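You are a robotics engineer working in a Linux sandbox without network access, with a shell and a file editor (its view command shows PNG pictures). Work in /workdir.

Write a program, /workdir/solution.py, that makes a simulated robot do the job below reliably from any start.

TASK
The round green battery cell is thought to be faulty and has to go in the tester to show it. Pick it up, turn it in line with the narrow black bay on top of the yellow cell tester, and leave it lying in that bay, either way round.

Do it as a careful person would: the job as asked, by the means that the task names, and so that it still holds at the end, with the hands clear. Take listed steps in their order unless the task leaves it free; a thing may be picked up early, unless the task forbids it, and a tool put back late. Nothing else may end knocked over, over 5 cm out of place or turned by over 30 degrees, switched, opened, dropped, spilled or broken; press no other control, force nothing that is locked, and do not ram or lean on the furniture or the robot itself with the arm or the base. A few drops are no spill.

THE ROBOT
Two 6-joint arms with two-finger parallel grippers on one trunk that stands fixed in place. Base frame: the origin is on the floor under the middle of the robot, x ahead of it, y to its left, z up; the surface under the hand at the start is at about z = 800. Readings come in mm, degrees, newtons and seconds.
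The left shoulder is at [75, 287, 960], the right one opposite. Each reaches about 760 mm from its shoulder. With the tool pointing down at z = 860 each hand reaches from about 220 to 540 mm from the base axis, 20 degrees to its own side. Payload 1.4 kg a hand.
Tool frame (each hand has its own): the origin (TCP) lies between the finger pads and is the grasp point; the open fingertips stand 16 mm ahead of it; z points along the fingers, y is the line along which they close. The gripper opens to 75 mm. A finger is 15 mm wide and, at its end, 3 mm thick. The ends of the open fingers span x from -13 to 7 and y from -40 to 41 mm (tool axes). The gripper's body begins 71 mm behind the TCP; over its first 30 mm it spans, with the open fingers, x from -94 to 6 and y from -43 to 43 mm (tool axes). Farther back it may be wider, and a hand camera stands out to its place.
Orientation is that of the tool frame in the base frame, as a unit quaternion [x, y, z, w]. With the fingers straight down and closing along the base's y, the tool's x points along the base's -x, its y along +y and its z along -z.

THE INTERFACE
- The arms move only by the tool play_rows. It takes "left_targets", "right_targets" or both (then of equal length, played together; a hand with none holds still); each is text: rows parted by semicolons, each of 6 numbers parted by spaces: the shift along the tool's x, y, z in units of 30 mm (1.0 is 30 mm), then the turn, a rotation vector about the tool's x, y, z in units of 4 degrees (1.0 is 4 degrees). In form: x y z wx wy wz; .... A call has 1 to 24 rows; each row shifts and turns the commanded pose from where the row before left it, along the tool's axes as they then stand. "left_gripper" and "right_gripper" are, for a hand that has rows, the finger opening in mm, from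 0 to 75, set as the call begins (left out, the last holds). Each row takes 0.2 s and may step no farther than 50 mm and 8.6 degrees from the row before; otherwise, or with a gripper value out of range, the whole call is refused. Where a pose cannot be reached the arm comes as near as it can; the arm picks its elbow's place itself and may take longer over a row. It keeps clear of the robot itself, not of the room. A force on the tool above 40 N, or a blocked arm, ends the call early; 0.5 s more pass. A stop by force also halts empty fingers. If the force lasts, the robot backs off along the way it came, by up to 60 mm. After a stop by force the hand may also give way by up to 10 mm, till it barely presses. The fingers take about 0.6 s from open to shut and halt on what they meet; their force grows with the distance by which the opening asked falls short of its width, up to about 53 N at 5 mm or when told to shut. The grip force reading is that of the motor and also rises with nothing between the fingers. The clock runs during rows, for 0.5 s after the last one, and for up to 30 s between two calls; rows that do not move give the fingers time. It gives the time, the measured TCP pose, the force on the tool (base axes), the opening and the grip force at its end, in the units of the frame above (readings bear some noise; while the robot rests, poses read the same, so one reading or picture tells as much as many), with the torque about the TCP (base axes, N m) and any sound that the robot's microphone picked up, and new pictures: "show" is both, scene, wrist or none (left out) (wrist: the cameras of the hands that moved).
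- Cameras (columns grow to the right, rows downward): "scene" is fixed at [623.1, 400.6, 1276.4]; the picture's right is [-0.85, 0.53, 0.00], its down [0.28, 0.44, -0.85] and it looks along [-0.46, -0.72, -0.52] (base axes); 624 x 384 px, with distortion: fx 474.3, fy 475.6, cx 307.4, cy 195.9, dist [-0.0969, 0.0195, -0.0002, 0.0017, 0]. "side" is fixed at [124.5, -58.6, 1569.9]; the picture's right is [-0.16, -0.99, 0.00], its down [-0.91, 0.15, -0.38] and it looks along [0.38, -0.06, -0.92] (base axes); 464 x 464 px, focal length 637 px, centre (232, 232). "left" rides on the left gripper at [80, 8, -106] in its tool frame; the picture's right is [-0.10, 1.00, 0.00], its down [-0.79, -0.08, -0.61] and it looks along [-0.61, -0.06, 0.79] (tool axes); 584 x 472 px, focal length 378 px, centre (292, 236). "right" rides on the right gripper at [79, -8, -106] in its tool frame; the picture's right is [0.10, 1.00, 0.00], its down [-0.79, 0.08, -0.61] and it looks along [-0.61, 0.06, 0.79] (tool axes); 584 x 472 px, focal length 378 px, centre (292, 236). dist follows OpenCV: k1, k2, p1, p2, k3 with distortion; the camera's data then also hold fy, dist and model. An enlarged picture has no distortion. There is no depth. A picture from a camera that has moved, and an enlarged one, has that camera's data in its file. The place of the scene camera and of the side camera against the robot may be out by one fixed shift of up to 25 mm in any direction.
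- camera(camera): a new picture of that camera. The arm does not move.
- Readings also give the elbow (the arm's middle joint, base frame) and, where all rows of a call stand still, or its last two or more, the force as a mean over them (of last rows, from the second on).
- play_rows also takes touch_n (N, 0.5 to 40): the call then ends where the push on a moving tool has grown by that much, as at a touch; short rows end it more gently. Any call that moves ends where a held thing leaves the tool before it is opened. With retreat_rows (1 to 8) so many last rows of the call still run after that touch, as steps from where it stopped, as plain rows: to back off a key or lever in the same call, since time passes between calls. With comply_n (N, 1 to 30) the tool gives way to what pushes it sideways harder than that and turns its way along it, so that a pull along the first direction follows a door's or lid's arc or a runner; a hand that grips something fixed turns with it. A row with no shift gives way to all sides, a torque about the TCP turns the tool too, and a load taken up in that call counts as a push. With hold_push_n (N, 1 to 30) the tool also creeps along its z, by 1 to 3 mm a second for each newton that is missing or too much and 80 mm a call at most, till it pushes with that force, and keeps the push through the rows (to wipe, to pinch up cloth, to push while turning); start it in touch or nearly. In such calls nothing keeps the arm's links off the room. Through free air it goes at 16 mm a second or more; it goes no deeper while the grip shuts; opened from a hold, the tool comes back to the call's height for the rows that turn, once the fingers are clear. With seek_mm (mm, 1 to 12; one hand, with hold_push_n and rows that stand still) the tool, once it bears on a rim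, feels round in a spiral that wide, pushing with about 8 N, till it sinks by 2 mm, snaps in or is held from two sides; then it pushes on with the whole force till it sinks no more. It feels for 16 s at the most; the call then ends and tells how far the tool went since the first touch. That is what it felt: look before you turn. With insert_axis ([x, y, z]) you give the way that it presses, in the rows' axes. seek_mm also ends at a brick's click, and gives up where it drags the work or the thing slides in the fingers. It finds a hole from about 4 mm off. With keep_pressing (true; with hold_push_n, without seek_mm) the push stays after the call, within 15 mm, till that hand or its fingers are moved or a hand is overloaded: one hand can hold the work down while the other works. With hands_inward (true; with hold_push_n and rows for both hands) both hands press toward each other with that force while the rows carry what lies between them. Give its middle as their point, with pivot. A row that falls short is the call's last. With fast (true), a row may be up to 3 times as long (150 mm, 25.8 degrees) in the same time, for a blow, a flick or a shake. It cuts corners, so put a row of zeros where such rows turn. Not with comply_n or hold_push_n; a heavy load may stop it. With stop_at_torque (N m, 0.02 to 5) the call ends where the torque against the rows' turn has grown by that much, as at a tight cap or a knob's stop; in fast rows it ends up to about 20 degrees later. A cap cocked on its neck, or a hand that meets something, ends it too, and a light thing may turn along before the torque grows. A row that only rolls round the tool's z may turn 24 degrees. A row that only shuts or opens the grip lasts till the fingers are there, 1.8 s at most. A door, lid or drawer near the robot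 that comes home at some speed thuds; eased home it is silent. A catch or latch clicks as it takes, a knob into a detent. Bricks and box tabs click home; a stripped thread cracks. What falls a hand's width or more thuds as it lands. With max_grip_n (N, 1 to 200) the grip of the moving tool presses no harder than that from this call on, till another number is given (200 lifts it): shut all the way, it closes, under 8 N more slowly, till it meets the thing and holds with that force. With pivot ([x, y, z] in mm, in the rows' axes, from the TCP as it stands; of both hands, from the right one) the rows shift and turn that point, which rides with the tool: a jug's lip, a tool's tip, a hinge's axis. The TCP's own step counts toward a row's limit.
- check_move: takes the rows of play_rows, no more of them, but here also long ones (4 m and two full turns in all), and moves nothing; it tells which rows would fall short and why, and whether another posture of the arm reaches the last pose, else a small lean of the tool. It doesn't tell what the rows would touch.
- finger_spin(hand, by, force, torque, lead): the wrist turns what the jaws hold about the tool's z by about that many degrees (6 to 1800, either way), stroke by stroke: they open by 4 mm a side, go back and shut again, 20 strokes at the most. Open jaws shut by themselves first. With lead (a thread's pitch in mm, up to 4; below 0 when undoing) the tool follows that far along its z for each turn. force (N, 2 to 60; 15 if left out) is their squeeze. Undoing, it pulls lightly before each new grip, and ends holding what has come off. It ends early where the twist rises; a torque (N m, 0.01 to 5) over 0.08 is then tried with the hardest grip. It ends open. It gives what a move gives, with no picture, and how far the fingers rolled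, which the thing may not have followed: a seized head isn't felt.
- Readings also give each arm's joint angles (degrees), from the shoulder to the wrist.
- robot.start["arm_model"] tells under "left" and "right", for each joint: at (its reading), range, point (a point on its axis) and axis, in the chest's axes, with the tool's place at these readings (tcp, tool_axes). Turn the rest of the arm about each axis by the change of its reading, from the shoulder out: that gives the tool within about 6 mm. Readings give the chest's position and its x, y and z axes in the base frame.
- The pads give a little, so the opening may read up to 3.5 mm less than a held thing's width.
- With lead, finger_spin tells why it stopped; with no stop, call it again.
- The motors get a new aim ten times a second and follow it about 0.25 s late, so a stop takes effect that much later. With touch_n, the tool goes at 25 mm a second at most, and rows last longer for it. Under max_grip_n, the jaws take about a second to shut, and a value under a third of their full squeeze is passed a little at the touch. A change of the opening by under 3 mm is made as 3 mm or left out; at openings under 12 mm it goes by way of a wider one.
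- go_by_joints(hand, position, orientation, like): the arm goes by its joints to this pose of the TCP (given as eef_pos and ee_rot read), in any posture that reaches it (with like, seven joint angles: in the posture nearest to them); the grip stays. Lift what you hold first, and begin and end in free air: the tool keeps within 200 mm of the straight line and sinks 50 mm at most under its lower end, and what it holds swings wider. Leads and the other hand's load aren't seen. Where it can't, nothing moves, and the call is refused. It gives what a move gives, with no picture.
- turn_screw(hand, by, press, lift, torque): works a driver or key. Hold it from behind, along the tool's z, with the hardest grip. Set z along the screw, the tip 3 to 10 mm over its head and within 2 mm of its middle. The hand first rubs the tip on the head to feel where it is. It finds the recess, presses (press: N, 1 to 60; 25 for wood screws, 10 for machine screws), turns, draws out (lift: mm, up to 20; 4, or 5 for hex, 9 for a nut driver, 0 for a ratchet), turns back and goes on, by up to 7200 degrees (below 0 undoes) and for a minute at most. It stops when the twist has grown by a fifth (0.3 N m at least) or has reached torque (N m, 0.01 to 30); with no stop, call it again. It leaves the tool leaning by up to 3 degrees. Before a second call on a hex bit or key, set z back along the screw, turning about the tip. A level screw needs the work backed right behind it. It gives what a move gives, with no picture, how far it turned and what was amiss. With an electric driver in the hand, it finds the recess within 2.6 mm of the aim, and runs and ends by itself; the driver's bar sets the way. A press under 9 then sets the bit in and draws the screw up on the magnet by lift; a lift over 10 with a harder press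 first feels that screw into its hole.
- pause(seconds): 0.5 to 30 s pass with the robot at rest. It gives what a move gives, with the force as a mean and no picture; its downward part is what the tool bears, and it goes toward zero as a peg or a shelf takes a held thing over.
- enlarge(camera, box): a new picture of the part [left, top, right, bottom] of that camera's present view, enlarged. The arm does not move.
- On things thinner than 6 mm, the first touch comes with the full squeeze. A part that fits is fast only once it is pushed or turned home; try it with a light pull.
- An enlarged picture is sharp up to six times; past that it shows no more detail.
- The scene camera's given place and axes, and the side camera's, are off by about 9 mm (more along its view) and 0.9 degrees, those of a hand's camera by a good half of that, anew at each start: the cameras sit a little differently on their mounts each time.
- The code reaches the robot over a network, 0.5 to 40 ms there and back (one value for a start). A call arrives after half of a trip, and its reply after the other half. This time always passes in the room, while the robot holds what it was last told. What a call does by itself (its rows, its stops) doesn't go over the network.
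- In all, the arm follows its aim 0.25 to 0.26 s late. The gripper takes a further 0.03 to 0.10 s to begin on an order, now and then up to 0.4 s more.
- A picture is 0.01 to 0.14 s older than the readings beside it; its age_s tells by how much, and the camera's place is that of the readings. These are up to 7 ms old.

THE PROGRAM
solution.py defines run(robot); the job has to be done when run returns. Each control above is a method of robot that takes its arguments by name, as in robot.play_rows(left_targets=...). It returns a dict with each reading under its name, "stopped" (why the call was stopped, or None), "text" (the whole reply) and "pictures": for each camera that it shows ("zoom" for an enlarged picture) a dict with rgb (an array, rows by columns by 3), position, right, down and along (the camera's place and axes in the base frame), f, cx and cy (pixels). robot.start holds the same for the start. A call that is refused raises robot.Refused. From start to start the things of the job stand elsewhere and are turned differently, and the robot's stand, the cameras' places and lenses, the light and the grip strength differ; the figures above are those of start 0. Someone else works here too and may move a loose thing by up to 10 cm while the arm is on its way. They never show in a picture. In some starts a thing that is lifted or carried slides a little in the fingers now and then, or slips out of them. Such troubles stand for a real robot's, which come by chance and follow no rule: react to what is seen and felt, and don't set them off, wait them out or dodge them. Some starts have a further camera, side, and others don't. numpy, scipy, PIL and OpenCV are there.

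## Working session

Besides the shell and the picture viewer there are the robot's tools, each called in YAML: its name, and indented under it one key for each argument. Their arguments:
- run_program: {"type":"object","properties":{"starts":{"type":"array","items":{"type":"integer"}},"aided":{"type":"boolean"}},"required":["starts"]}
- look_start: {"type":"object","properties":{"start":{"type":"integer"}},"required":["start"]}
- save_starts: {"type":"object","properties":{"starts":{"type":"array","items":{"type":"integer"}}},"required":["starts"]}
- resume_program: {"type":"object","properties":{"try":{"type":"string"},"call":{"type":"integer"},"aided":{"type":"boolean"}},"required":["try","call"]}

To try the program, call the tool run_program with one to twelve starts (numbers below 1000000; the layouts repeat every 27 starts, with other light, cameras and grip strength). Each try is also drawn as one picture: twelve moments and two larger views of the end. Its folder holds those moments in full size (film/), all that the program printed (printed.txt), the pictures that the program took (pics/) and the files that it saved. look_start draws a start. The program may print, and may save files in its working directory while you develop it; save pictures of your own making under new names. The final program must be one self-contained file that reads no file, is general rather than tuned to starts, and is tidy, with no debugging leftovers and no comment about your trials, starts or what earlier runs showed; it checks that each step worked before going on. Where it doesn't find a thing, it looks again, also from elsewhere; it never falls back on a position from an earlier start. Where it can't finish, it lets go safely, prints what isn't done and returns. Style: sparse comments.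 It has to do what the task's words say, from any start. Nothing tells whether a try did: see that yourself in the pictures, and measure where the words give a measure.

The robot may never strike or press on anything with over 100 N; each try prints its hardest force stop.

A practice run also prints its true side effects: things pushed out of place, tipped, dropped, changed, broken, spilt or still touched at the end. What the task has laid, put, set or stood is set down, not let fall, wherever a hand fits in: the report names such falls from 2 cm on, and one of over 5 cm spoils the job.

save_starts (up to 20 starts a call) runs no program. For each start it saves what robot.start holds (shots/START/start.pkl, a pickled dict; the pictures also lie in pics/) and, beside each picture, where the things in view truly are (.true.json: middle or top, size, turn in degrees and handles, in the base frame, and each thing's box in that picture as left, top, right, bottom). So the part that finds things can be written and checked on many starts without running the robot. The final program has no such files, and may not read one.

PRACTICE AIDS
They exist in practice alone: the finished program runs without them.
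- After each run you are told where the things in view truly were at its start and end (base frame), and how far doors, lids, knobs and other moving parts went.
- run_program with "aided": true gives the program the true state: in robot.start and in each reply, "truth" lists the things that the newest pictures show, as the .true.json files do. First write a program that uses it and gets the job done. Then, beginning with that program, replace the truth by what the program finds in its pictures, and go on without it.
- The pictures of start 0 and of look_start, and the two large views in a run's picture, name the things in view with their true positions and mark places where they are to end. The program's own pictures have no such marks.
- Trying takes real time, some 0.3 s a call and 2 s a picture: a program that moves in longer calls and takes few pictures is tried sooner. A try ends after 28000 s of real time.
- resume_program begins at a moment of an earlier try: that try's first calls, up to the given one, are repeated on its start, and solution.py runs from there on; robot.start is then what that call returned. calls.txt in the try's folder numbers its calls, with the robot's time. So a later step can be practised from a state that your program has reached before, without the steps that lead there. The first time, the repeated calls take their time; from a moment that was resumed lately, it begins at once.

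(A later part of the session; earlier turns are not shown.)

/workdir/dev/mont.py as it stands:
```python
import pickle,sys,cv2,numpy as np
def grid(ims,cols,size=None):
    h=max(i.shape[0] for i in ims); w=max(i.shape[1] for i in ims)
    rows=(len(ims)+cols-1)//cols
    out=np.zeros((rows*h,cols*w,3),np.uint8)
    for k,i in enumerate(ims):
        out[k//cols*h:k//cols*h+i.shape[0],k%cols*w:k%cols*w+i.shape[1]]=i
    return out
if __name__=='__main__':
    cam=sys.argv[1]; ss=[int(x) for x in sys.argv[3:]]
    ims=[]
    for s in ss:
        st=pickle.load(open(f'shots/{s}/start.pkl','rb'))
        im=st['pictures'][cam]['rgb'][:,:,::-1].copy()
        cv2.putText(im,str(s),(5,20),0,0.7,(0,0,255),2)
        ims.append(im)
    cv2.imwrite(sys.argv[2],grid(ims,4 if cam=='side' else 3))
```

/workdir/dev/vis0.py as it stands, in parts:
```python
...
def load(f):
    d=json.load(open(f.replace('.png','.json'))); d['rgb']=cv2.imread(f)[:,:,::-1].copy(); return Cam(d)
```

```bash
cd /workdir && cat src/c_arm.py; cat src/b0_dbg.py; cat dev/build.sh; cat dev/log.sh
```

```text
# Arms

REAL_JOINTS = [0, 1, 3, 4, 5, 6]
SLACK = np.array([0.12, 0.42, 0.25, 0.05, 0.25, 0.25])  # how far friction lets each joint trail


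class Arm:
    """One arm: its kinematics, its commanded pose, its last readings and its camera."""

    def __init__(self, robot, side):
        self.robot, self.side = robot, side
        start, model = robot.start, robot.start["arm_model"][side]
        chest = frame(start["chest position"], np.array(start["chest axes"]).T)
        self.rest = np.array(model["at"], float)[REAL_JOINTS]
        self.limits = np.array(model["range"], float)[REAL_JOINTS]
        self.pivots = apply(chest, np.array(model["point"])[REAL_JOINTS])
        self.axes = unit(np.array(model["axis"])[REAL_JOINTS] @ chest[:3, :3].T)
        self.rest_pose = chest @ frame(model["tcp"], Rotation.from_matrix(np.array(model["tool_axes"]).T).as_matrix())
        self.read(start)
        self.expect(self.pose)
        self.shoulder = self.pivots[0]
        self.outward = np.sign(self.shoulder[1])
        self.floor = TABLE  # the table's height as this arm reads it
        self.mount, self.mount_fit = inv(self.pose) @ View(start["pictures"][side]).pose, 0.55
        self.calibrate(start["pictures"][side])

    def expect(self, command):
        self.command, self.slack, self.sag = command, np.zeros(6), np.zeros(6)

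    def read(self, reply):
        side = self.side
        self.pose = frame(reply[side + "_eef_pos"], Rotation.from_quat(reply[side + "_ee_rot"]).as_matrix())
        self.joints = self.solve(self.pose, np.array(reply[side + "_joint angles"], float)[REAL_JOINTS])[0]
        self.opening = reply[side + "_opening"]
        self.force = np.array(reply[side + "_contact_force"], float)
        self.reply = reply  #DBG

    def forward(self, joints):
        """The tool's pose, and its change per degree of each joint."""
        pose, axes, pivots = np.eye(4), [], []
        rotations = Rotation.from_rotvec(self.axes * (joints - self.rest)[:, None], degrees=True).as_matrix()
        for axis, pivot, rotation in zip(self.axes, self.pivots, rotations):
            axes.append(pose[:3, :3] @ axis)
            pivots.append(apply(pose, pivot))
            pose = pose @ frame(pivot - rotation @ pivot, rotation)
        pose = pose @ self.rest_pose
        return pose, np.c_[np.radians(np.cross(axes, pose[:3, 3] - pivots)), axes].T

    def solve(self, pose, joints=None):
        """Joint angles for a pose, and their room to the joints' limits (below 0 if out of reach)."""
        if joints is None:
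            joints = self.seed(pose)
        weights = np.array([1, 1, 1, 4, 4, 4.0])
        for _ in range(30):
            now, slope = self.forward(joints)
            miss = np.r_[pose[:3, 3] - now[:3, 3], turn_vector(pose[:3, :3] @ now[:3, :3].T)] * weights
            if norm(miss) < 0.02:
                room = np.minimum(joints - self.limits[:, 0], self.limits[:, 1] - joints)
                return joints, (room * (1, 1, 0.4, 1, 1, 1)).min()
            slope = slope * weights[:, None]
            step = np.linalg.solve(slope.T @ slope + 0.01 * np.eye(6), slope.T @ miss)
            joints = np.clip(joints + step * min(1, 25 / abs(step).max()), *self.limits.T)
        return joints, -norm(miss)

    def seed(self, pose):
        def swing(p):
            return bearing(p[:3, 3] - self.shoulder)

        def roll(p):
            return wrap(bearing(p[:3, 1]) - 90 - swing(p))

        joints = self.rest.copy()
        joints[0] += wrap(swing(pose) - swing(self.rest_pose)) * np.sign(self.axes[0, 2])
        joints[5] += (roll(pose) - roll(self.rest_pose)) * np.sign(self.axes[5, 2])
        return np.clip(joints, *self.limits.T)

    def room(self, *poses):
        return min(self.solve(pose)[1] for pose in poses)

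    def rows(self, commands):
        poses = [self.command] + commands
        rows = [step_between(a, b) / (30, 30, 30, 4, 4, 4) for a, b in zip(poses, poses[1:])]
        return {self.side + "_targets": "; ".join(" ".join(f"{value:.5f}" for value in row) for row in rows)}

    def is_clear(self, *poses):
        """Whether the arm can go through these poses without meeting the robot itself."""
        commands, joints = [], self.joints
        for pose in poses:
            goal = self.solve(pose)[0]
            commands += [self.forward((joints + goal) / 2)[0], pose]
            joints = goal
        text = self.robot.check_move(**self.rows(commands))["text"]
        dbg(text[:200])  #DBG
        return "short" not in text

    def play(self, commands, **options):
        for first in range(0, len(commands), 24):
            reply = self.robot.play_rows(**self.rows(commands[first:first + 24]), **options)
            self.read(reply)
            self.command = commands[first:first + 24][-1]
            LOG.append((self.side, self.command, {k: v for k, v in reply.items() if k != "pictures"}))  #DBG
            if reply["stopped"] or "out of reach" in reply["text"]:
                dbg("STOP", reply["stopped"], [l for l in reply["text"].split("\n") if not l.startswith(("left_", "right_", "chest", "time_s"))])  #DBG
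                self.expect(self.pose)
                raise Trouble(f"a move ended early ({reply['stopped'] or 'out of reach'})")

    def move(self, target, stride=30.0):
        """Go straight to a pose, leading each joint by what it trails."""
        before = self.joints
        goal, room = self.solve(target, before if norm(step_between(self.pose, target)[3:]) < 30 else None)
        if room < -3:
            raise Trouble("a pose is out of the arm's reach")
        # The wrist joints jerk on tiny turns, so the arm joints stand in for them.
        tiny = np.where(abs(goal - before)[3:] < 0.6, (goal - before)[3:], 0)
        slope = self.forward(goal)[1]
        goal = goal + np.r_[np.linalg.solve(slope[:3, :3], slope[:3, 3:] @ tiny), -tiny]
        shift = target[:3, 3] - self.pose[:3, 3]
        count = int(max(norm(shift) / stride, abs(goal - before)[3:].sum() / 6, abs(goal - before)[0] / 5)) + 1
        joints, slack, commands = before, self.slack, []
        for part in np.arange(1, count + 1) / count:
            between = before + part * (goal - before)
            pose = frame(self.pose[:3, 3] + part * shift, self.forward(between)[0][:3, :3])
            joints, last = self.solve(pose, between)[0], joints
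            slack = np.where(abs(joints - last) > 0.05, np.sign(joints - last) * SLACK, slack)
            lead = np.clip(joints + self.sag + slack, self.limits[:, 0] + 0.5, self.limits[:, 1] - 0.5)
            commands += steps_to(commands[-1] if commands else self.command, self.forward(lead)[0])
        self.play(commands + commands[-1:])
        went = self.joints - before
        lag = lead - self.joints
        self.slack = np.where(abs(went) > 0.2, slack, np.clip(lag - self.sag, -SLACK, SLACK))
        self.sag = np.clip(lag - self.slack, -1.5, 1.5)
        dbg("   move", count, "err", (self.pose[:3, 3] - target[:3, 3]).round(1), step_between(target, self.pose)[3:].round(1), "need", (goal - before).round(2), "went", went.round(2), "lag", (lead - self.joints).round(2), "F", self.force, level=2)  #DBG

    def settle(self, target, tolerance=0.6, stride=30.0):
        for _ in range(7):
            self.move(target, stride)
            miss = step_between(self.pose, target)
            if norm(miss[:3]) < tolerance and norm(miss[3:]) < 1 + tolerance / 2:
                break

    def press(self, target, force):
        """Go down to a pose, or till the tool stalls and bears that force; then ease off."""
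        sag, idle = self.sag, np.clip(self.force[2], 0, 8)
        self.move(at_height(target, max(target[2, 3], self.pose[2, 3] - 12)), 3)
        for _ in range(25):
            dbg("   press", (self.pose[:3, 3] - target[:3, 3]).round(1), "lead", (self.command[:3, 3] - self.pose[:3, 3]).round(1), "F", self.force)  #DBG
            height = self.pose[2, 3]
            if height < target[2, 3] + 0.5:
                break
            self.play([raised(self.command, -depth) for depth in (2, 4, 4)])
            if self.force[2] > idle + force + 4 * max(height - self.pose[2, 3] - 1, 0):
                break
        dbg("   pressed", (self.pose[:3, 3] - target[:3, 3]).round(1), "lead", (self.command[:3, 3] - self.pose[:3, 3]).round(1), "F", self.force)  #DBG
        self.sag = sag
        self.move(self.pose)
        self.sag = sag

    def grip(self, opening):
        self.play([self.command] * 5, **{self.side + "_gripper": float(opening)})

    def withdraw(self, height=130.0):
        """Lift the fingers clear and draw them back to that height; inward too where the reach ends."""
        inward = unit((self.shoulder - self.pose[:3, 3]) * (1, 1, 0))
        for stage, way in ((60.0, np.array([0, 0, 1.0])), (height, -self.pose[:3, 2])):
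            rise = self.floor + stage - self.pose[2, 3]
            poses = (shifted(self.pose, way * rise / max(way[2], 0.5) + pull * inward) for pull in range(0, 151, 10))
            pose = next((pose for pose in poses if self.room(pose) > 1), None)
            if rise > 10 and pose is not None:
                self.settle(pose, 6, 20)

    def park(self):
        self.withdraw()
        position = [self.shoulder[0] + 200, self.shoulder[1] + 30 * self.outward, TABLE + 170]
        self.read(self.robot.go_by_joints(hand=self.side, position=[float(value) for value in position],
                                          orientation=Rotation.from_matrix(DOWN).as_quat().tolist()))
        self.expect(frame(position, DOWN))

    def calibrate(self, picture):
        """Learn from the open fingers in its picture how the camera sits on the hand."""
        if self.opening > 60 and self.mount_fit < 0.9:
            camera = self.pose @ self.mount
            fit = fit_fingers(View(picture, camera), self.pose, self.opening)
            dbg("fingers", self.side, step_between(self.pose, fit.pose).round(2), round(fit.share, 2))  #DBG
            if fit.share > self.mount_fit:
                self.mount, self.mount_fit = inv(fit.pose) @ camera, fit.share

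    def view(self, picture):
        view = View(picture, self.pose @ self.mount, self.floor)
        view.hide_gripper(self.pose, self.opening)
        SHOTS.append(dict(picture=picture, tool=self.pose, mount=self.mount, opening=self.opening, tag=TAG[0]))  #DBG
        return view

    def look(self):
        picture = self.robot.camera(camera=self.side)["pictures"][self.side]
        self.calibrate(picture)
        return self.view(picture)

    def zoom(self, view, points):
        """An enlarged picture of the part of the view that holds these points."""
        size, pixels = np.array(view.rgb.shape[1::-1]), view.project(points)
        half = size / 2 * np.clip(((np.ptp(pixels, axis=0) + 16) / size).max(), 0.25, 1)
        middle = np.clip((pixels.min(axis=0) + pixels.max(axis=0)) / 2, half, size - half)
        box = [int(round(value)) for value in (*(middle - half), *(middle + half))]
        return self.view(self.robot.enlarge(camera=self.side, box=box)["pictures"]["zoom"])


def steps_to(start, end, stride=45.0):
    step = step_between(start, end)
    count = int(max(norm(step[:3]) / stride, norm(step[3:]) / 8)) + 1
    return [nudged(start, step * k / count) for k in range(1, count + 1)]


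import pickle  #DBG
np.set_printoptions(suppress=True, linewidth=200)  #DBG
LOG, SHOTS, TAG, LINES = [], [], [""], []  #DBG
def dbg(*a, level=1):  #DBG
    LINES.append(" ".join(str(x) for x in a))  #DBG
def dump():  #DBG
    open("dbg.txt", "w").write("\n".join(LINES) + "\n")  #DBG
    pickle.dump((LOG, SHOTS), open("log.pkl", "wb"))  #DBG
def ps(T): return f"{T[:3, 3].round(2)} {Rotation.from_matrix(T[:3, :3]).as_euler('xyz', degrees=True).round(1)}"  #DBG
cd /workdir
if [ "$1" = final ]; then cat src/a_head.py src/b_vision.py src/c_arm.py src/d_job.py | grep -v '#DBG' > solution.py; else cat src/a_head.py src/b0_dbg.py src/b_vision.py src/c_arm.py src/d_job.py $1 > solution.py; fi
# usage: log.sh RUN [pattern-to-drop]
grep -v '   move' /workdir/runs/$1*/dbg.txt | grep -v '^every row' | cut -c1-${2:-170}
```

```bash
cd /workdir && for s in 128 132 133; do echo == $s; sh dev/log.sh 021_start$s 170 | head -24; done; ls runs/021_start128
```

```text
== 128
fingers left [ 1.83 -0.77  5.97 -0.39  0.5   0.16] 0.82
fingers right [-0.44 -5.07  3.17 -0.43 -0.    0.5 ] 1.0
survey tester [523.58  18.32 822.  ] [0. 0. 0.] cell [ 386.23 -111.82  807.1 ] [   0.     0.  -144.7]
plan True left (15, -10, False) [ 386.23 -111.82  807.1 ] [ 0.   0.  35.3] [523.58  42.42 829.1 ] [0. 0. 0.]
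fingers left [-0.04 -0.11  0.   -0.32  0.3  -0.15] 0.85
tester [532.12  14.44 820.48] [0.9 1.7 1.2] 1.0 309
fingers left [ 0.05 -0.03 -0.01 -0.08  0.11 -0.1 ] 0.93
tester [534.64  15.48 821.21] [0.8 1.5 1.3] 0.99 308
TROUBLE the hand cannot get a view
survey tester [534.64  15.48 821.21] [0.8 1.5 1.3] cell [ 386.23 -111.82  807.1 ] [   0.     0.  -144.7]
plan True left (20, -10, False) [ 386.23 -111.82  806.31] [ 0.   0.  35.3] [534.28  39.47 828.31] [0.  0.  1.3]
tester [532.33  13.99 820.83] [0.9 1.6 1. ] 1.0 311
tester [533.5   14.28 820.45] [0.8 1.5 1.1] 1.0 350
TROUBLE the hand cannot get a view
survey tester [533.5   14.28 820.45] [0.8 1.5 1.1] cell [ 386.23 -111.82  807.1 ] [   0.     0.  -144.7]
plan True left (20, -10, False) [ 386.23 -111.82  805.55] [ 0.   0.  35.3] [533.22  38.27 827.55] [0.  0.  1.1]
tester [532.34  14.66 820.9 ] [0.7 1.6 1. ] 0.99 349
tester [534.08  15.65 821.07] [0.7 1.5 1.2] 1.0 309
TROUBLE the hand cannot get a view
survey tester [534.08  15.65 821.07] [0.7 1.5 1.2] cell [ 386.23 -111.82  807.1 ] [   0.     0.  -144.7]
plan True left (20, -10, False) [ 386.23 -111.82  806.17] [ 0.   0.  35.3] [533.76  39.66 828.17] [0.  0.  1.2]
tester [532.31  14.08 820.77] [0.8 1.7 0.9] 1.0 311
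tester [533.83  15.04 821.23] [0.8 1.5 1.3] 0.99 348
TROUBLE the hand cannot get a view
== 132
fingers left [ 2.68 -0.25 -5.79  0.15  0.26  0.2 ] 0.87
fingers right [-0.48  1.62 -0.58 -0.35  0.6   0.06] 0.99
survey tester [383.13  56.06 822.  ] [0. 0. 0.] cell [355.76 -96.08 807.1 ] [   0.     0.  -140.6]
plan True left (0, 0, False) [355.76 -96.08 807.1 ] [ 0.   0.  39.4] [383.13  80.16 829.1 ] [0. 0. 0.]
fingers left [-0.02  0.08  0.1   0.13  0.06  0.21] 0.88
tester [384.03  51.61 823.84] [-1.3 -2.  -2.5] 0.98 337
fingers left [-0.01  0.02 -0.03  0.05 -0.05  0.04] 0.89
tester [383.09  51.6  823.68] [-1.3 -2.  -2.5] 0.99 339
TROUBLE the hand cannot get a view
survey tester [383.09  51.6  823.68] [-1.3 -2.  -2.5] cell [355.76 -96.08 807.1 ] [   0.     0.  -140.6]
plan True left (0, 0, False) [355.76 -96.08 808.78] [ 0.   0.  39.4] [383.93  75.84 830.78] [ 0.   0.  -2.5]
fingers left [0.   0.03 0.02 0.04 0.03 0.05] 0.91
tester [383.94  51.32 823.88] [-1.3 -1.9 -2.4] 0.98 336
tester [384.55  53.04 823.87] [-1.4 -2.  -2.2] 0.98 335
TROUBLE the hand cannot get a view
survey tester [384.55  53.04 823.87] [-1.4 -2.  -2.2] cell [355.76 -96.08 807.1 ] [   0.     0.  -140.6]
plan True left (0, 0, False) [355.76 -96.08 808.97] [ 0.   0.  39.4] [385.25  77.29 830.97] [ 0.   0.  -2.2]
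tester [384.26  51.57 823.88] [-1.3 -2.  -2.3] 0.97 335
tester [384.36  53.07 823.78] [-1.3 -2.1 -2.2] 0.98 333
TROUBLE the hand cannot get a view
survey tester [384.36  53.07 823.78] [-1.3 -2.1 -2.2] cell [355.76 -96.08 807.1 ] [   0.     0.  -140.6]
plan True left (0, 0, False) [355.76 -96.08 808.88] [ 0.   0.  39.4] [385.06  77.31 830.88] [ 0.   0.  -2.2]
tester [383.89  51.77 823.82] [-1.2 -1.9 -2.3] 0.97 335
tester [382.73  51.97 823.81] [-1.3 -1.9 -2.4] 0.98 334
== 133
fingers left [-3.11  4.85 -1.44 -0.3  -0.18 -0.03] 0.87
fingers right [ 7.61 -0.17 -4.39 -0.7   0.84  0.47] 0.96
survey tester [439.82 -63.8  822.  ] [0. 0. 0.] cell [305.34 -40.09 807.1 ] [  0.   0. 118.]
plan True right (0, 0, False) [305.34 -40.09 807.1 ] [  0.   0. 118.] [439.82 -39.7  829.1 ] [0. 0. 0.]
tester [463.6  -55.01 828.54] [ 5.1 -3.3 -2.3] 0.99 340
tester [461.7  -55.97 824.58] [ 4.9 -2.9 -2.2] 1.0 337
   fits rough [(1.0, 76), (0.93, 71)] fine [(0.97, 74), (0.8, 61)] 0.0
cell [301.42 -25.42 808.74] [  0.1   7.  115.7] 0.8 0.23
refined (5, 0, False) [301.42 -25.42 808.74] [  0.    0.  115.7] [462.12 -32.56 830.74] [ 0.   0.  -2.2]
OFFSET [-161.91   -0.36   -9.83] [  5.   10.  118.5]
miss [-16.4   4.1  84.8] [  8.9   4.1 -85.9  -0.2   5.6  -1.8]
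   fits rough [(0.84, 64), (0.97, 74)] fine [(0.61, 46), (0.68, 52)] 0.23
cell [298.9  -28.45 808.36] [  0.1   6.7 116.2] 0.68 0.71
miss [ 0.1 -3.2 26.2] [ -2.4  -3.2 -26.1  -0.   -0.2   0.1]
   fits rough [(0.53, 40)] fine [(0.5, 38)] 0.71
cell [296.98 -28.53 806.8 ] [ -0.1   5.8 116. ] 0.5 0.71
miss [-0.5 -2.4  1.2] [ 0.4 -2.4 -1.2  0.  -0.2 -0.2]
   fits rough [(0.53, 40)] fine [(0.39, 30)] 0.71
cell [296.26 -29.21 807.11] [  0.3   5.6 115.9] 0.39 0.71
TROUBLE the cell is not where it was
fingers left [ 0.04 -0.01 -0.04 -0.   -0.01 -0.01] 0.95
survey tester [461.7  -55.97 824.58] [ 4.9 -2.9 -2.2] cell [295.62 -44.12 807.1 ] [  0.    0.  117.5]
plan True right (5, 0, False) [295.62 -44.12 808.74] [  0.    0.  117.5] [462.12 -32.56 830.74] [ 0.   0.  -2.2]
tester [462.78 -54.7  826.13] [ 5.1 -3.1 -2.2] 0.99 342
calls.txt
dbg.txt
film
film.png
log.pkl
pics
printed.txt
solution.py
```

```bash
cd /workdir && for s in 129 131; do echo == $s; sh dev/log.sh 021_start$s 170 | head -50; done
```

```text
== 129
fingers left [-0.1  -4.47 -6.51  0.49  0.83 -0.4 ] 0.84
fingers right [-3.59  1.57  6.64  0.38 -0.46  0.09] 0.88
survey tester [410.28  75.62 822.  ] [0. 0. 0.] cell [199.44  51.37 807.1 ] [ 0.   0.  81.7]
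left hand would fall short: row 4 (row 4: the arm would meet the robot's body; short by 25.0 mm and 0.0 degrees; another posture of the arm reaches the last pose)
left hand would fall short: row 4 (row 4: the arm would meet the robot's body; short by 23.0 mm and 0.0 degrees; another posture of the arm reaches the last pose)
left hand would fall short: row 4 (row 4: the arm would meet the robot's body; short by 14.0 mm and 0.0 degrees; another posture of the arm reaches the last pose)
left hand would fall short: row 3, 4, 5 (row 3: the arm would meet the robot's body; short by 10.0 mm and 0.0 degrees; another posture of the arm reaches the last pose)
left hand would fall short: row 4 (row 4: the arm would meet the robot's body; short by 20.0 mm and 0.0 degrees; another posture of the arm reaches the last pose)
left hand would fall short: row 4 (row 4: the arm would meet the robot's body; short by 10.0 mm and 0.0 degrees; another posture of the arm reaches the last pose)
left hand would fall short: row 3, 4, 5 (row 3: the arm would meet the robot's body; short by 8.0 mm and 0.0 degrees; another posture of the arm reaches the last pose)
left hand would fall short: row 4 (row 4: the arm would meet the robot's body; short by 18.0 mm and 0.0 degrees; another posture of the arm reaches the last pose)
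left hand would fall short: row 4 (row 4: the arm would meet the robot's body; short by 5.0 mm and 0.0 degrees; another posture of the arm reaches the last pose)
left hand would fall short: row 3, 4, 5 (row 3: the arm would meet the robot's body; short by 5.0 mm and 0.0 degrees; another posture of the arm reaches the last pose)
left hand would fall short: row 4 (row 4: the arm would meet the robot's body; short by 16.0 mm and 0.0 degrees; another posture of the arm reaches the last pose)
right hand would fall short: row 4 (row 4: the arm would meet the robot's body; short by 23.0 mm and 0.0 degrees; another posture of the arm reaches the last pose)
plan True left (15, -10, False) [199.44  51.37 807.1 ] [  0.    0.  -98.3] [410.28  99.72 829.1 ] [0. 0. 0.]
fingers left [ 0.02 -0.06 -0.02 -0.03  0.04 -0.12] 0.95
tester [416.45  66.18 818.23] [0.1 2.6 3.2] 0.99 252
tester [417.23  65.34 819.18] [0.  2.6 3.2] 1.0 309
   fits rough [(0.93, 71), (0.89, 68)] fine [(0.99, 75), (0.76, 58)] 0.0
cell [209.39  53.6  804.55] [ -0.3   1.5 -95.5] 0.99 -0.22
left hand would fall short: row 4 (row 4: the arm would meet the robot's body; short by 3.0 mm and 0.0 degrees; another posture of the arm reaches the last pose)
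refined (5, 0, False) [209.39  53.6  804.55] [  0.    0.  -95.5] [416.18  89.41 826.55] [0.  0.  3.2]
OFFSET [-207.31  -24.04  -23.88] [  2.2   1.8 -98.7]
miss [-19.7  -5.7  92.2] [ 11.6  -5.7 -93.6   0.1 -10.2   2.5]
   fits rough [(0.93, 66), (0.81, 58)] fine [(0.92, 70), (0.84, 64)] -0.22
cell [213.79  52.62 807.15] [  0.2   0.8 -95. ] 0.92 -0.7
miss [-3.5 -4.6 22.7] [  1.5  -4.6 -23.   -0.1   0.2   0.4]
   fits rough [(0.93, 71)] fine [(0.96, 73)] -0.7
cell [213.53  52.11 806.96] [  0.1   0.5 -95.1] 0.96 -0.7
miss [-2.1  0.4 24.9] [ -0.1   0.4 -25.   -0.1   0.1  -0.2]
   fits rough [(0.62, 47)] fine [(0.41, 31)] -0.7
cell [213.59  48.06 803.46] [ -0.   -1.4 -95.4] 0.41 -0.7
TROUBLE the cell is not where it was
fingers right [ 0.17  0.02 -0.25  0.02  0.04  0.14] 0.99
survey tester [417.23  65.34 819.18] [0.  2.6 3.2] cell [199.59  51.12 807.1 ] [ 0.  0. 82.]
left hand would fall short: row 4 (row 4: the arm would meet the robot's body; short by 26.0 mm and 0.0 degrees; another posture of the arm reaches the last pose)
left hand would fall short: row 4 (row 4: the arm would meet the robot's body; short by 23.0 mm and 0.0 degrees; another posture of the arm reaches the last pose)
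left hand would fall short: row 4 (row 4: the arm would meet the robot's body; short by 14.0 mm and 0.0 degrees; another posture of the arm reaches the last pose)
left hand would fall short: row 3, 4, 5 (row 3: the arm would meet the robot's body; short by 11.0 mm and 0.0 degrees; another posture of the arm reaches the last pose)
left hand would fall short: row 4 (row 4: the arm would meet the robot's body; short by 21.0 mm and 0.0 degrees; another posture of the arm reaches the last pose)
left hand would fall short: row 4 (row 4: the arm would meet the robot's body; short by 10.0 mm and 0.0 degrees; another posture of the arm reaches the last pose)
left hand would fall short: row 3, 4, 5 (row 3: the arm would meet the robot's body; short by 9.0 mm and 0.0 degrees; another posture of the arm reaches the last pose)
left hand would fall short: row 4 (row 4: the arm would meet the robot's body; short by 18.0 mm and 0.0 degrees; another posture of the arm reaches the last pose)
left hand would fall short: row 4 (row 4: the arm would meet the robot's body; short by 5.0 mm and 0.0 degrees; another posture of the arm reaches the last pose)
left hand would fall short: row 3, 4, 5 (row 3: the arm would meet the robot's body; short by 7.0 mm and 0.0 degrees; another posture of the arm reaches the last pose)
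right hand would fall short: row 4 (row 4: the arm would meet the robot's body; short by 23.0 mm and 0.0 degrees; another posture of the arm reaches the last pose)
left hand would fall short: row 4 (row 4: the arm would meet the robot's body; short by 16.0 mm and 0.0 degrees; another posture of the arm reaches the last pose)
right hand would fall short: row 4 (row 4: the arm would meet the robot's body; short by 22.0 mm and 0.0 degrees; another posture of the arm reaches the last pose)
right hand would fall short: row 4 (row 4: the arm would meet the robot's body; short by 24.0 mm and 0.0 degrees; another posture of the arm reaches the last pose)
== 131
fingers left [-1.42 -7.06 -5.63 -0.15  0.16 -0.32] 0.9
fingers right [-1.09 -2.97  1.52  0.33  0.24 -0.5 ] 0.93
survey tester [451.66 -47.1  822.  ] [0. 0. 6.] cell [220.23 -92.94 807.1 ] [   0.     0.  -149.6]
plan True right (5, 0, False) [220.23 -92.94 807.1 ] [ 0.   0.  30.4] [449.14 -23.14 829.1 ] [0. 0. 6.]
tester [460.01 -58.71 822.64] [-2.2  1.4  2.6] 1.0 366
tester [460.7  -58.75 823.98] [-1.9  1.4  2.4] 1.0 373
   fits rough [(0.97, 74), (0.92, 70)] fine [(0.96, 73), (0.75, 57)] 0.0
cell [ 225.29 -103.66  807.47] [-0.3  1.6 34.3] 0.96 -0.21
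refined (5, 0, False) [ 225.29 -103.66  807.47] [ 0.   0.  34.3] [459.82 -34.44 829.47] [0.  0.  2.4]
OFFSET [-236.62  -58.18  -23.51] [ 0.6 -0.6 31.8]
miss [-8.6 11.7 86.6] [  1.   11.7 -87.1   0.2   0.5   3.8]
   fits rough [(0.97, 74), (0.86, 65)] fine [(0.99, 75), (0.74, 56)] -0.21
cell [ 225.64 -100.68  807.28] [-0.2  1.7 34.3] 0.99 -0.46
miss [-3.2 -2.  26.6] [  0.9  -2.  -26.8   0.2   0.   -0.6]
   fits rough [(0.88, 67), (0.83, 63)] fine [(0.84, 64), (0.79, 60)] -0.46
cell [226.34 -99.34 807.38] [-0.2  1.8 34.1] 0.84 -0.91
miss [ 0.3 -0.5 -0.3] [-0.3 -0.5  0.3  0.2 -0.3 -0.8]
gripped 12.4 58.0 [-1.  -2.5  0.1]
tester [461.74 -57.95 824.29] [-2.1  1.6  2.5] 0.99 271
   fits rough [(0.97, 36)] fine [(1.0, 39)] -0.91
cell [461.36 -33.99 856.22] [-1.8  0.2  2.4] 1.0 -0.91
held [ 0.26 -0.07 11.02] [-180.    -6.5 -179.8] 12.4
OFFSET [-0.24 -1.32 32.8 ] [ 0.2 -1.4 -0.1]
tester [461.91 -57.09 824.17] [-2.   1.6  2.5] 0.96 246
   fits rough [(1.0, 37)] fine [(0.95, 37)] -0.91
cell [461.08 -33.05 841.61] [-2.   1.7  2.4] 0.95 -0.91
held [ 0.25 -0.09 11.02] [ 180.    -6.5 -179.9] 12.4
OFFSET [-0.26 -0.69 18.28] [ 0.   0.1 -0.2]
   press [ 0.2 -0.2  6.2] lead [ 0.4 -0.5 -8.3] F [-1.4 -0.6  0.1]
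   press [-0.2 -0.3  4.9] lead [  0.8  -0.4 -11. ] F [2.3 1.2 3. ]
   press [-0.3  0.   1.6] lead [  0.9  -0.7 -11.7] F [2.  1.9 3.7]
   press [-0.2  0.1  0.9] lead [  0.8  -0.8 -15. ] F [3.8 2.9 5.5]
   pressed [-0.3  0.1  0.7] lead [  0.9  -0.8 -18.8] F [5.  4.7 7.5]
tester [461.8  -56.06 824.52] [-2.1  1.6  2.6] 0.96 237
OFFSET [ 0.14 -0.09 10.08] [ 0.3  0.  -0.2]
OFFSET [ 0.14 -0.09 10.08] [ 0.3  0.  -0.2]
tester [463.33 -55.01 826.21] [-1.9  1.4  2.6] 1.0 295
tips [-1.2 -0.7 -0.2]
   press [0.6 0.9 1.5] lead [-0.6 -0.4 -7.3] F [-1.7 -1.1  1. ]
   press [0.3 0.8 1. ] lead [ -0.3  -0.3 -10.8] F [1.8 1.3 3.5]
   press [-0.   0.7  0.8] lead [ -0.   -0.2 -14.6] F [2.8 1.2 4.8]
   press [-0.2  0.5  0.5] lead [  0.2  -0.  -18.3] F [4.1 2.4 6.9]
   press [-0.3  0.4  0.3] lead [  0.3   0.1 -22.1] F [3.7 1.9 7.6]
   pressed [-0.3  0.4  0.3] lead [  0.3   0.1 -22.1] F [3.7 1.9 7.6]
tips after [ 0.7  0.7 -1.9]
TROUBLE a pose is out of the arm's reach
survey tester [463.33 -55.01 826.21] [-1.9  1.4  2.6] cell [461.1  -31.71 833.71] [-1.8  1.6  2.4]
plan True right (10, 0, False) [461.1  -31.71 833.31] [0.  0.  2.4] [462.4  -30.71 833.31] [0.  0.  2.6]
tester [459.51 -59.65 822.8 ] [-2.2  1.4  2.6] 0.99 333
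tester [461.4  -59.39 823.45] [-2.3  1.4  2.4] 1.0 302
```

```bash
cd /workdir && cat dev/overc.py; cat dev/shots.py; python - <<'E'
import pickle
L,S=pickle.load(open('runs/021_start133/log.pkl','rb'))
for i,s in enumerate(S[:40]): print(i,s['tag'],s['picture']['rgb'].shape, round(s['picture']['f']), 'cell' in s, s.get('plus'))
E
sh dev/log.sh 021_start133 170 | sed -n 24,70p; sh dev/log.sh 021_start129 170 | grep -v 'fall short' | sed -n 20,60p
```

```text
import sys,pickle,cv2,numpy as np; sys.path[:0]=['/workdir','/workdir/dev']
from over import *
ims=[]
for a in sys.argv[1:]:
    name,idx=a.split(':'); L,S=pickle.load(open(f'/workdir/runs/{name}/log.pkl','rb'))
    T=[i for i,s in enumerate(S) if 'cell' in s and s['picture']['f']>400]
    for k in map(int,idx.split(',')):
        s=S[T[k]]; v=mk(s)
        f=fit_outline(v,v.green,v.is_black,lambda e: cell_outline(e,s["plus"]),s["cell"],[1e-3]*6,(3.2,))
        ims.append(cv2.resize(draw(v,f"{name[4:]} {T[k]} {s['tag']} {f.share:.2f} {s['plus']}",.8),None,fx=.8,fy=.8,interpolation=cv2.INTER_AREA))
save(ims,4)
import sys,pickle,cv2,numpy as np; sys.path[:0]=['/workdir/dev']
from mont import grid
L,S=pickle.load(open(sys.argv[1]+'/log.pkl','rb'))
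idx=[int(x) for x in sys.argv[2:]] or range(len(S))
ims=[]
for i in idx:
    s=S[i]; im=s['picture']['rgb'][:,:,::-1].copy(); cv2.putText(im,f"{i} {s['tag']}",(5,20),0,.7,(0,0,255),2); ims.append(im)
g=grid(ims,3 if len(ims)<=9 else 4 if len(ims)<=16 else 6)
if g.shape[1]>1900: g=cv2.resize(g,None,fx=1900/g.shape[1],fy=1900/g.shape[1],interpolation=cv2.INTER_AREA)
cv2.imwrite('/workdir/dev/m1.png',g); print(len(S),[s['tag'] for s in S])
0  (472, 584, 3) 378 False None
1  (472, 584, 3) 378 False None
2 tester (472, 584, 3) 378 False None
3 tester (472, 584, 3) 378 False None
4 cell (472, 584, 3) 378 True 1
5 cell (472, 584, 3) 1514 True 1
6 pick (472, 584, 3) 378 True 1
7 pick (472, 584, 3) 1258 True 1
8 pick (472, 584, 3) 378 True 1
9 pick (472, 584, 3) 1207 True 1
10 pick (472, 584, 3) 378 True 1
11 pick (472, 584, 3) 1199 True 1
12 survey (472, 584, 3) 378 False None
13 survey (472, 584, 3) 378 False None
14 tester (472, 584, 3) 378 False None
15 tester (472, 584, 3) 378 False None
16 cell (472, 584, 3) 378 True 1
17 cell (472, 584, 3) 1514 True 1
18 pick (472, 584, 3) 378 True 1
19 pick (472, 584, 3) 1304 True 1
20 pick (472, 584, 3) 378 True 1
21 pick (472, 584, 3) 1304 True 1
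22 pick (472, 584, 3) 378 True 1
23 pick (472, 584, 3) 1224 True 1
24 survey (472, 584, 3) 378 False None
25 survey (472, 584, 3) 378 False None
26 tester (472, 584, 3) 378 False None
27 tester (472, 584, 3) 378 False None
28 cell (472, 584, 3) 378 True 1
29 cell (472, 584, 3) 1501 True 1
30 pick (472, 584, 3) 378 True 1
31 pick (472, 584, 3) 1308 True 1
32 pick (472, 584, 3) 378 True 1
33 pick (472, 584, 3) 1308 True 1
34 pick (472, 584, 3) 378 True 1
35 pick (472, 584, 3) 1195 True 1
36 survey (472, 584, 3) 378 False None
37 survey (472, 584, 3) 378 False None
38 tester (472, 584, 3) 378 False None
39 tester (472, 584, 3) 378 False None
tester [462.78 -54.7  826.13] [ 5.1 -3.1 -2.2] 0.99 342
tester [462.03 -58.47 824.09] [ 5.  -2.8 -2.4] 1.0 371
   fits rough [(1.0, 72), (0.9, 65)] fine [(1.0, 75), (0.78, 59)] 0.0
cell [302.86 -24.63 811.54] [  0.7   9.2 115.3] 0.78 0.18
refined (5, 0, False) [302.86 -24.63 811.54] [  0.    0.  115.3] [462.58 -35.08 833.54] [ 0.   0.  -2.4]
OFFSET [-160.89    2.41   -7.  ] [  5.7  12.3 118.5]
miss [-22.3  11.5  85.8] [ 14.8  11.5 -87.4  -0.7   0.1  -2. ]
   fits rough [(0.86, 65), (0.89, 68)] fine [(0.49, 37), (0.68, 52)] 0.18
cell [299.53 -28.82 808.81] [  0.2   7.5 116.5] 0.68 0.77
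miss [-0.2 -4.2 28.2] [ -2.2  -4.2 -28.1   0.   -0.3   1.3]
   fits rough [(0.92, 70)] fine [(0.66, 50)] 0.77
cell [299.68 -29.45 809.23] [  0.    6.7 116. ] 0.66 0.77
miss [-1.5 -0.6 25.3] [ -0.7  -0.6 -25.3  -0.1  -0.2  -0.2]
   fits rough [(0.55, 42)] fine [(0.45, 34)] 0.77
cell [297.48 -29.1  807.59] [ -0.1   5.2 115.9] 0.45 0.77
TROUBLE the cell is not where it was
survey tester [462.03 -58.47 824.09] [ 5.  -2.8 -2.4] cell [295.4  -43.88 807.1 ] [  0.   0. 118.]
plan True right (5, 0, False) [295.4  -43.88 811.54] [  0.   0. 118.] [462.58 -35.08 833.54] [ 0.   0.  -2.4]
tester [464.84 -53.7  828.1 ] [ 5.2 -3.4 -2.2] 0.99 342
tester [461.62 -55.48 824.77] [ 5.  -3.  -2.2] 1.0 371
   fits rough [(1.0, 75), (0.92, 67)] fine [(1.0, 76), (0.72, 55)] 0.0
cell [302.35 -24.89 811.86] [  0.3   9.4 115.2] 0.72 0.12
refined (5, 0, False) [302.35 -24.89 811.86] [  0.    0.  115.2] [462.05 -32.09 833.86] [ 0.   0.  -2.2]
OFFSET [-160.79   -0.18   -6.66] [  5.4  12.4 118.2]
miss [-21.7  14.7  87.2] [ 14.1  14.7 -88.8  -0.4   0.1  -2.7]
   fits rough [(0.84, 64), (0.92, 70)] fine [(0.5, 38), (0.62, 47)] 0.12
cell [298.62 -28.16 808.47] [  0.2   7.  116.1] 0.62 0.64
miss [-0.5 -4.1 28.3] [ -1.9  -4.1 -28.3   0.   -0.2   1.1]
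   fits rough [(0.92, 70)] fine [(0.64, 49)] 0.64
cell [299.01 -28.44 809.87] [  0.2   6.4 116.2] 0.64 0.64
miss [-1.6  0.1 25.3] [ -0.6   0.1 -25.4  -0.2  -0.1  -0. ]
   fits rough [(0.62, 47)] fine [(0.43, 33)] 0.64
cell [298.19 -29.93 807.35] [ -0.1   5.9 115.7] 0.43 0.64
TROUBLE the cell is not where it was
survey tester [461.62 -55.48 824.77] [ 5.  -3.  -2.2] cell [295.42 -44.02 807.1 ] [  0.    0.  117.3]
plan True right (5, 0, False) [295.42 -44.02 811.86] [  0.    0.  117.3] [462.05 -32.09 833.86] [ 0.   0.  -2.2]
tester [468.11 -51.6  831.34] [ 5.6 -4.1 -2.3] 0.99 341
tester [463.04 -57.05 824.27] [ 5.  -2.8 -2.4] 1.0 335
   fits rough [(1.0, 68), (0.93, 63)] fine [(1.0, 68), (0.75, 51)] 0.0
cell [302.53 -25.1  812.14] [  0.6   9.1 114.9] 0.75 0.15
refined (5, 0, False) [302.53 -25.1  812.14] [  0.    0.  114.9] [463.57 -33.67 834.14] [ 0.   0.  -2.4]
OFFSET [-162.12    0.56   -6.31] [  5.6  12.3 118.1]
miss [-23.3  15.2  85.4] [ 15.8  15.2 -87.1  -0.7   0.6  -2. ]
   fits rough [(0.83, 63), (0.92, 70)] fine [(0.57, 43), (0.66, 50)] 0.15
cell [298.76 -27.96 808.45] [  0.2   6.7 116.1] 0.66 0.64
miss [-1.4 -3.8 28.8] [ -1.1  -3.8 -28.9   0.1   0.    1.4]
   fits rough [(0.91, 69)] fine [(0.61, 46)] 0.64
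cell [213.59  48.06 803.46] [ -0.   -1.4 -95.4] 0.41 -0.7
TROUBLE the cell is not where it was
fingers right [ 0.17  0.02 -0.25  0.02  0.04  0.14] 0.99
survey tester [417.23  65.34 819.18] [0.  2.6 3.2] cell [199.59  51.12 807.1 ] [ 0.  0. 82.]
plan True left (15, -10, False) [199.59  51.12 804.55] [  0.   0. -98.] [416.18  89.41 826.55] [0.  0.  3.2]
tester [416.42  65.61 819.31] [0.  2.5 3.3] 1.0 313
tester [418.14  66.79 819.11] [-0.   2.5  3.5] 1.0 350
   fits rough [(0.97, 74), (0.92, 70)] fine [(0.99, 75), (0.72, 55)] 0.0
cell [209.88  53.52 804.24] [ -0.5   1.4 -95.5] 0.99 -0.26
refined (5, 0, False) [209.88  53.52 804.24] [  0.    0.  -95.5] [417.    90.87 826.24] [0.  0.  3.5]
OFFSET [-207.84  -24.8   -24.01] [  2.    1.8 -98.9]
miss [-21.   -9.4  87.1] [ 13.4  -9.4 -88.6   0.3 -10.1   2.3]
   fits rough [(0.92, 70), (0.82, 62)] fine [(0.99, 75), (0.8, 61)] -0.26
cell [212.98  52.   806.88] [ -0.3   0.7 -95.4] 0.99 -0.85
miss [-4.  -3.9 22.7] [  2.   -3.9 -23.    0.3   0.1   0.4]
   fits rough [(0.91, 69)] fine [(0.95, 72)] -0.85
cell [214.06  52.69 807.11] [  0.3   0.6 -95. ] 0.95 -0.85
miss [-1.2 -1.  25.3] [ -1.   -1.  -25.3  -0.2  -0.2   0.3]
   fits rough [(0.55, 42)] fine [(0.49, 37)] -0.85
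cell [214.19  51.24 806.98] [ -0.2   0.4 -95.1] 0.49 -0.85
miss [-2.1 -0.5  0.1] [ 2.1 -0.5 -0.3  0.2  0.2 -0.1]
gripped 12.6 55.2 [ 0.1 -1.5  0. ]
tester [418.98  65.48 822.1 ] [0.7 2.6 3.8] 0.97 237
   fits rough [(0.94, 31)] fine [(0.86, 31)] -0.85
cell [416.58  90.44 851.19] [-0.2  2.5  4. ] 0.86 -0.85
held [-3.1   0.04 12.38] [-180.    -5.3  179.9] 12.6
OFFSET [-2.04  1.33 28.71] [-0.9 -0.1  0.2]
tester [418.4   63.82 822.83] [0.7 2.3 3.6] 0.97 228
   fits rough [(0.97, 32)] fine [(0.83, 30)] -0.85
unmoved 0.94
cell [418.35  89.36 841.78] [0.9 2.6 3.9] 0.94 -0.85
held [-3.1   0.02 12.38] [180.   -5.3 179.9] 12.6
OFFSET [ 0.82  1.63 18.67] [0.2 0.4 0.2]
tester [418.94  64.45 822.57] [0.6 2.3 3.7] 0.94 244
   fits rough [(0.91, 30)] fine [(0.89, 32)] -0.85
cell [417.52  88.15 842.5 ] [0.8 2.4 3.7] 0.89 -0.85
held [-3.1   0.05 12.38] [180.   -5.4 179.8] 12.6
OFFSET [-0.67 -0.14 19.67] [ 0.2  0.1 -0. ]
   press [ 0.1 -0.9  5.6] lead [ 2.1  0.5 -2.6] F [-4.1  2.3  0.4]
   press [ 0.3 -0.6  3.9] lead [ 1.9  0.2 -4.9] F [ 1.4 -0.7  2. ]
   press [ 0.5 -0.3  1.8] lead [ 1.7 -0.1 -6.8] F [ 0.8 -0.1  2.5]
```

```bash
cd /workdir && python dev/overc.py 021_start133:0,1,2,3 021_start129:0,1,2,3 021_start129:4,5,6,7
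```

```text
(no output)
```

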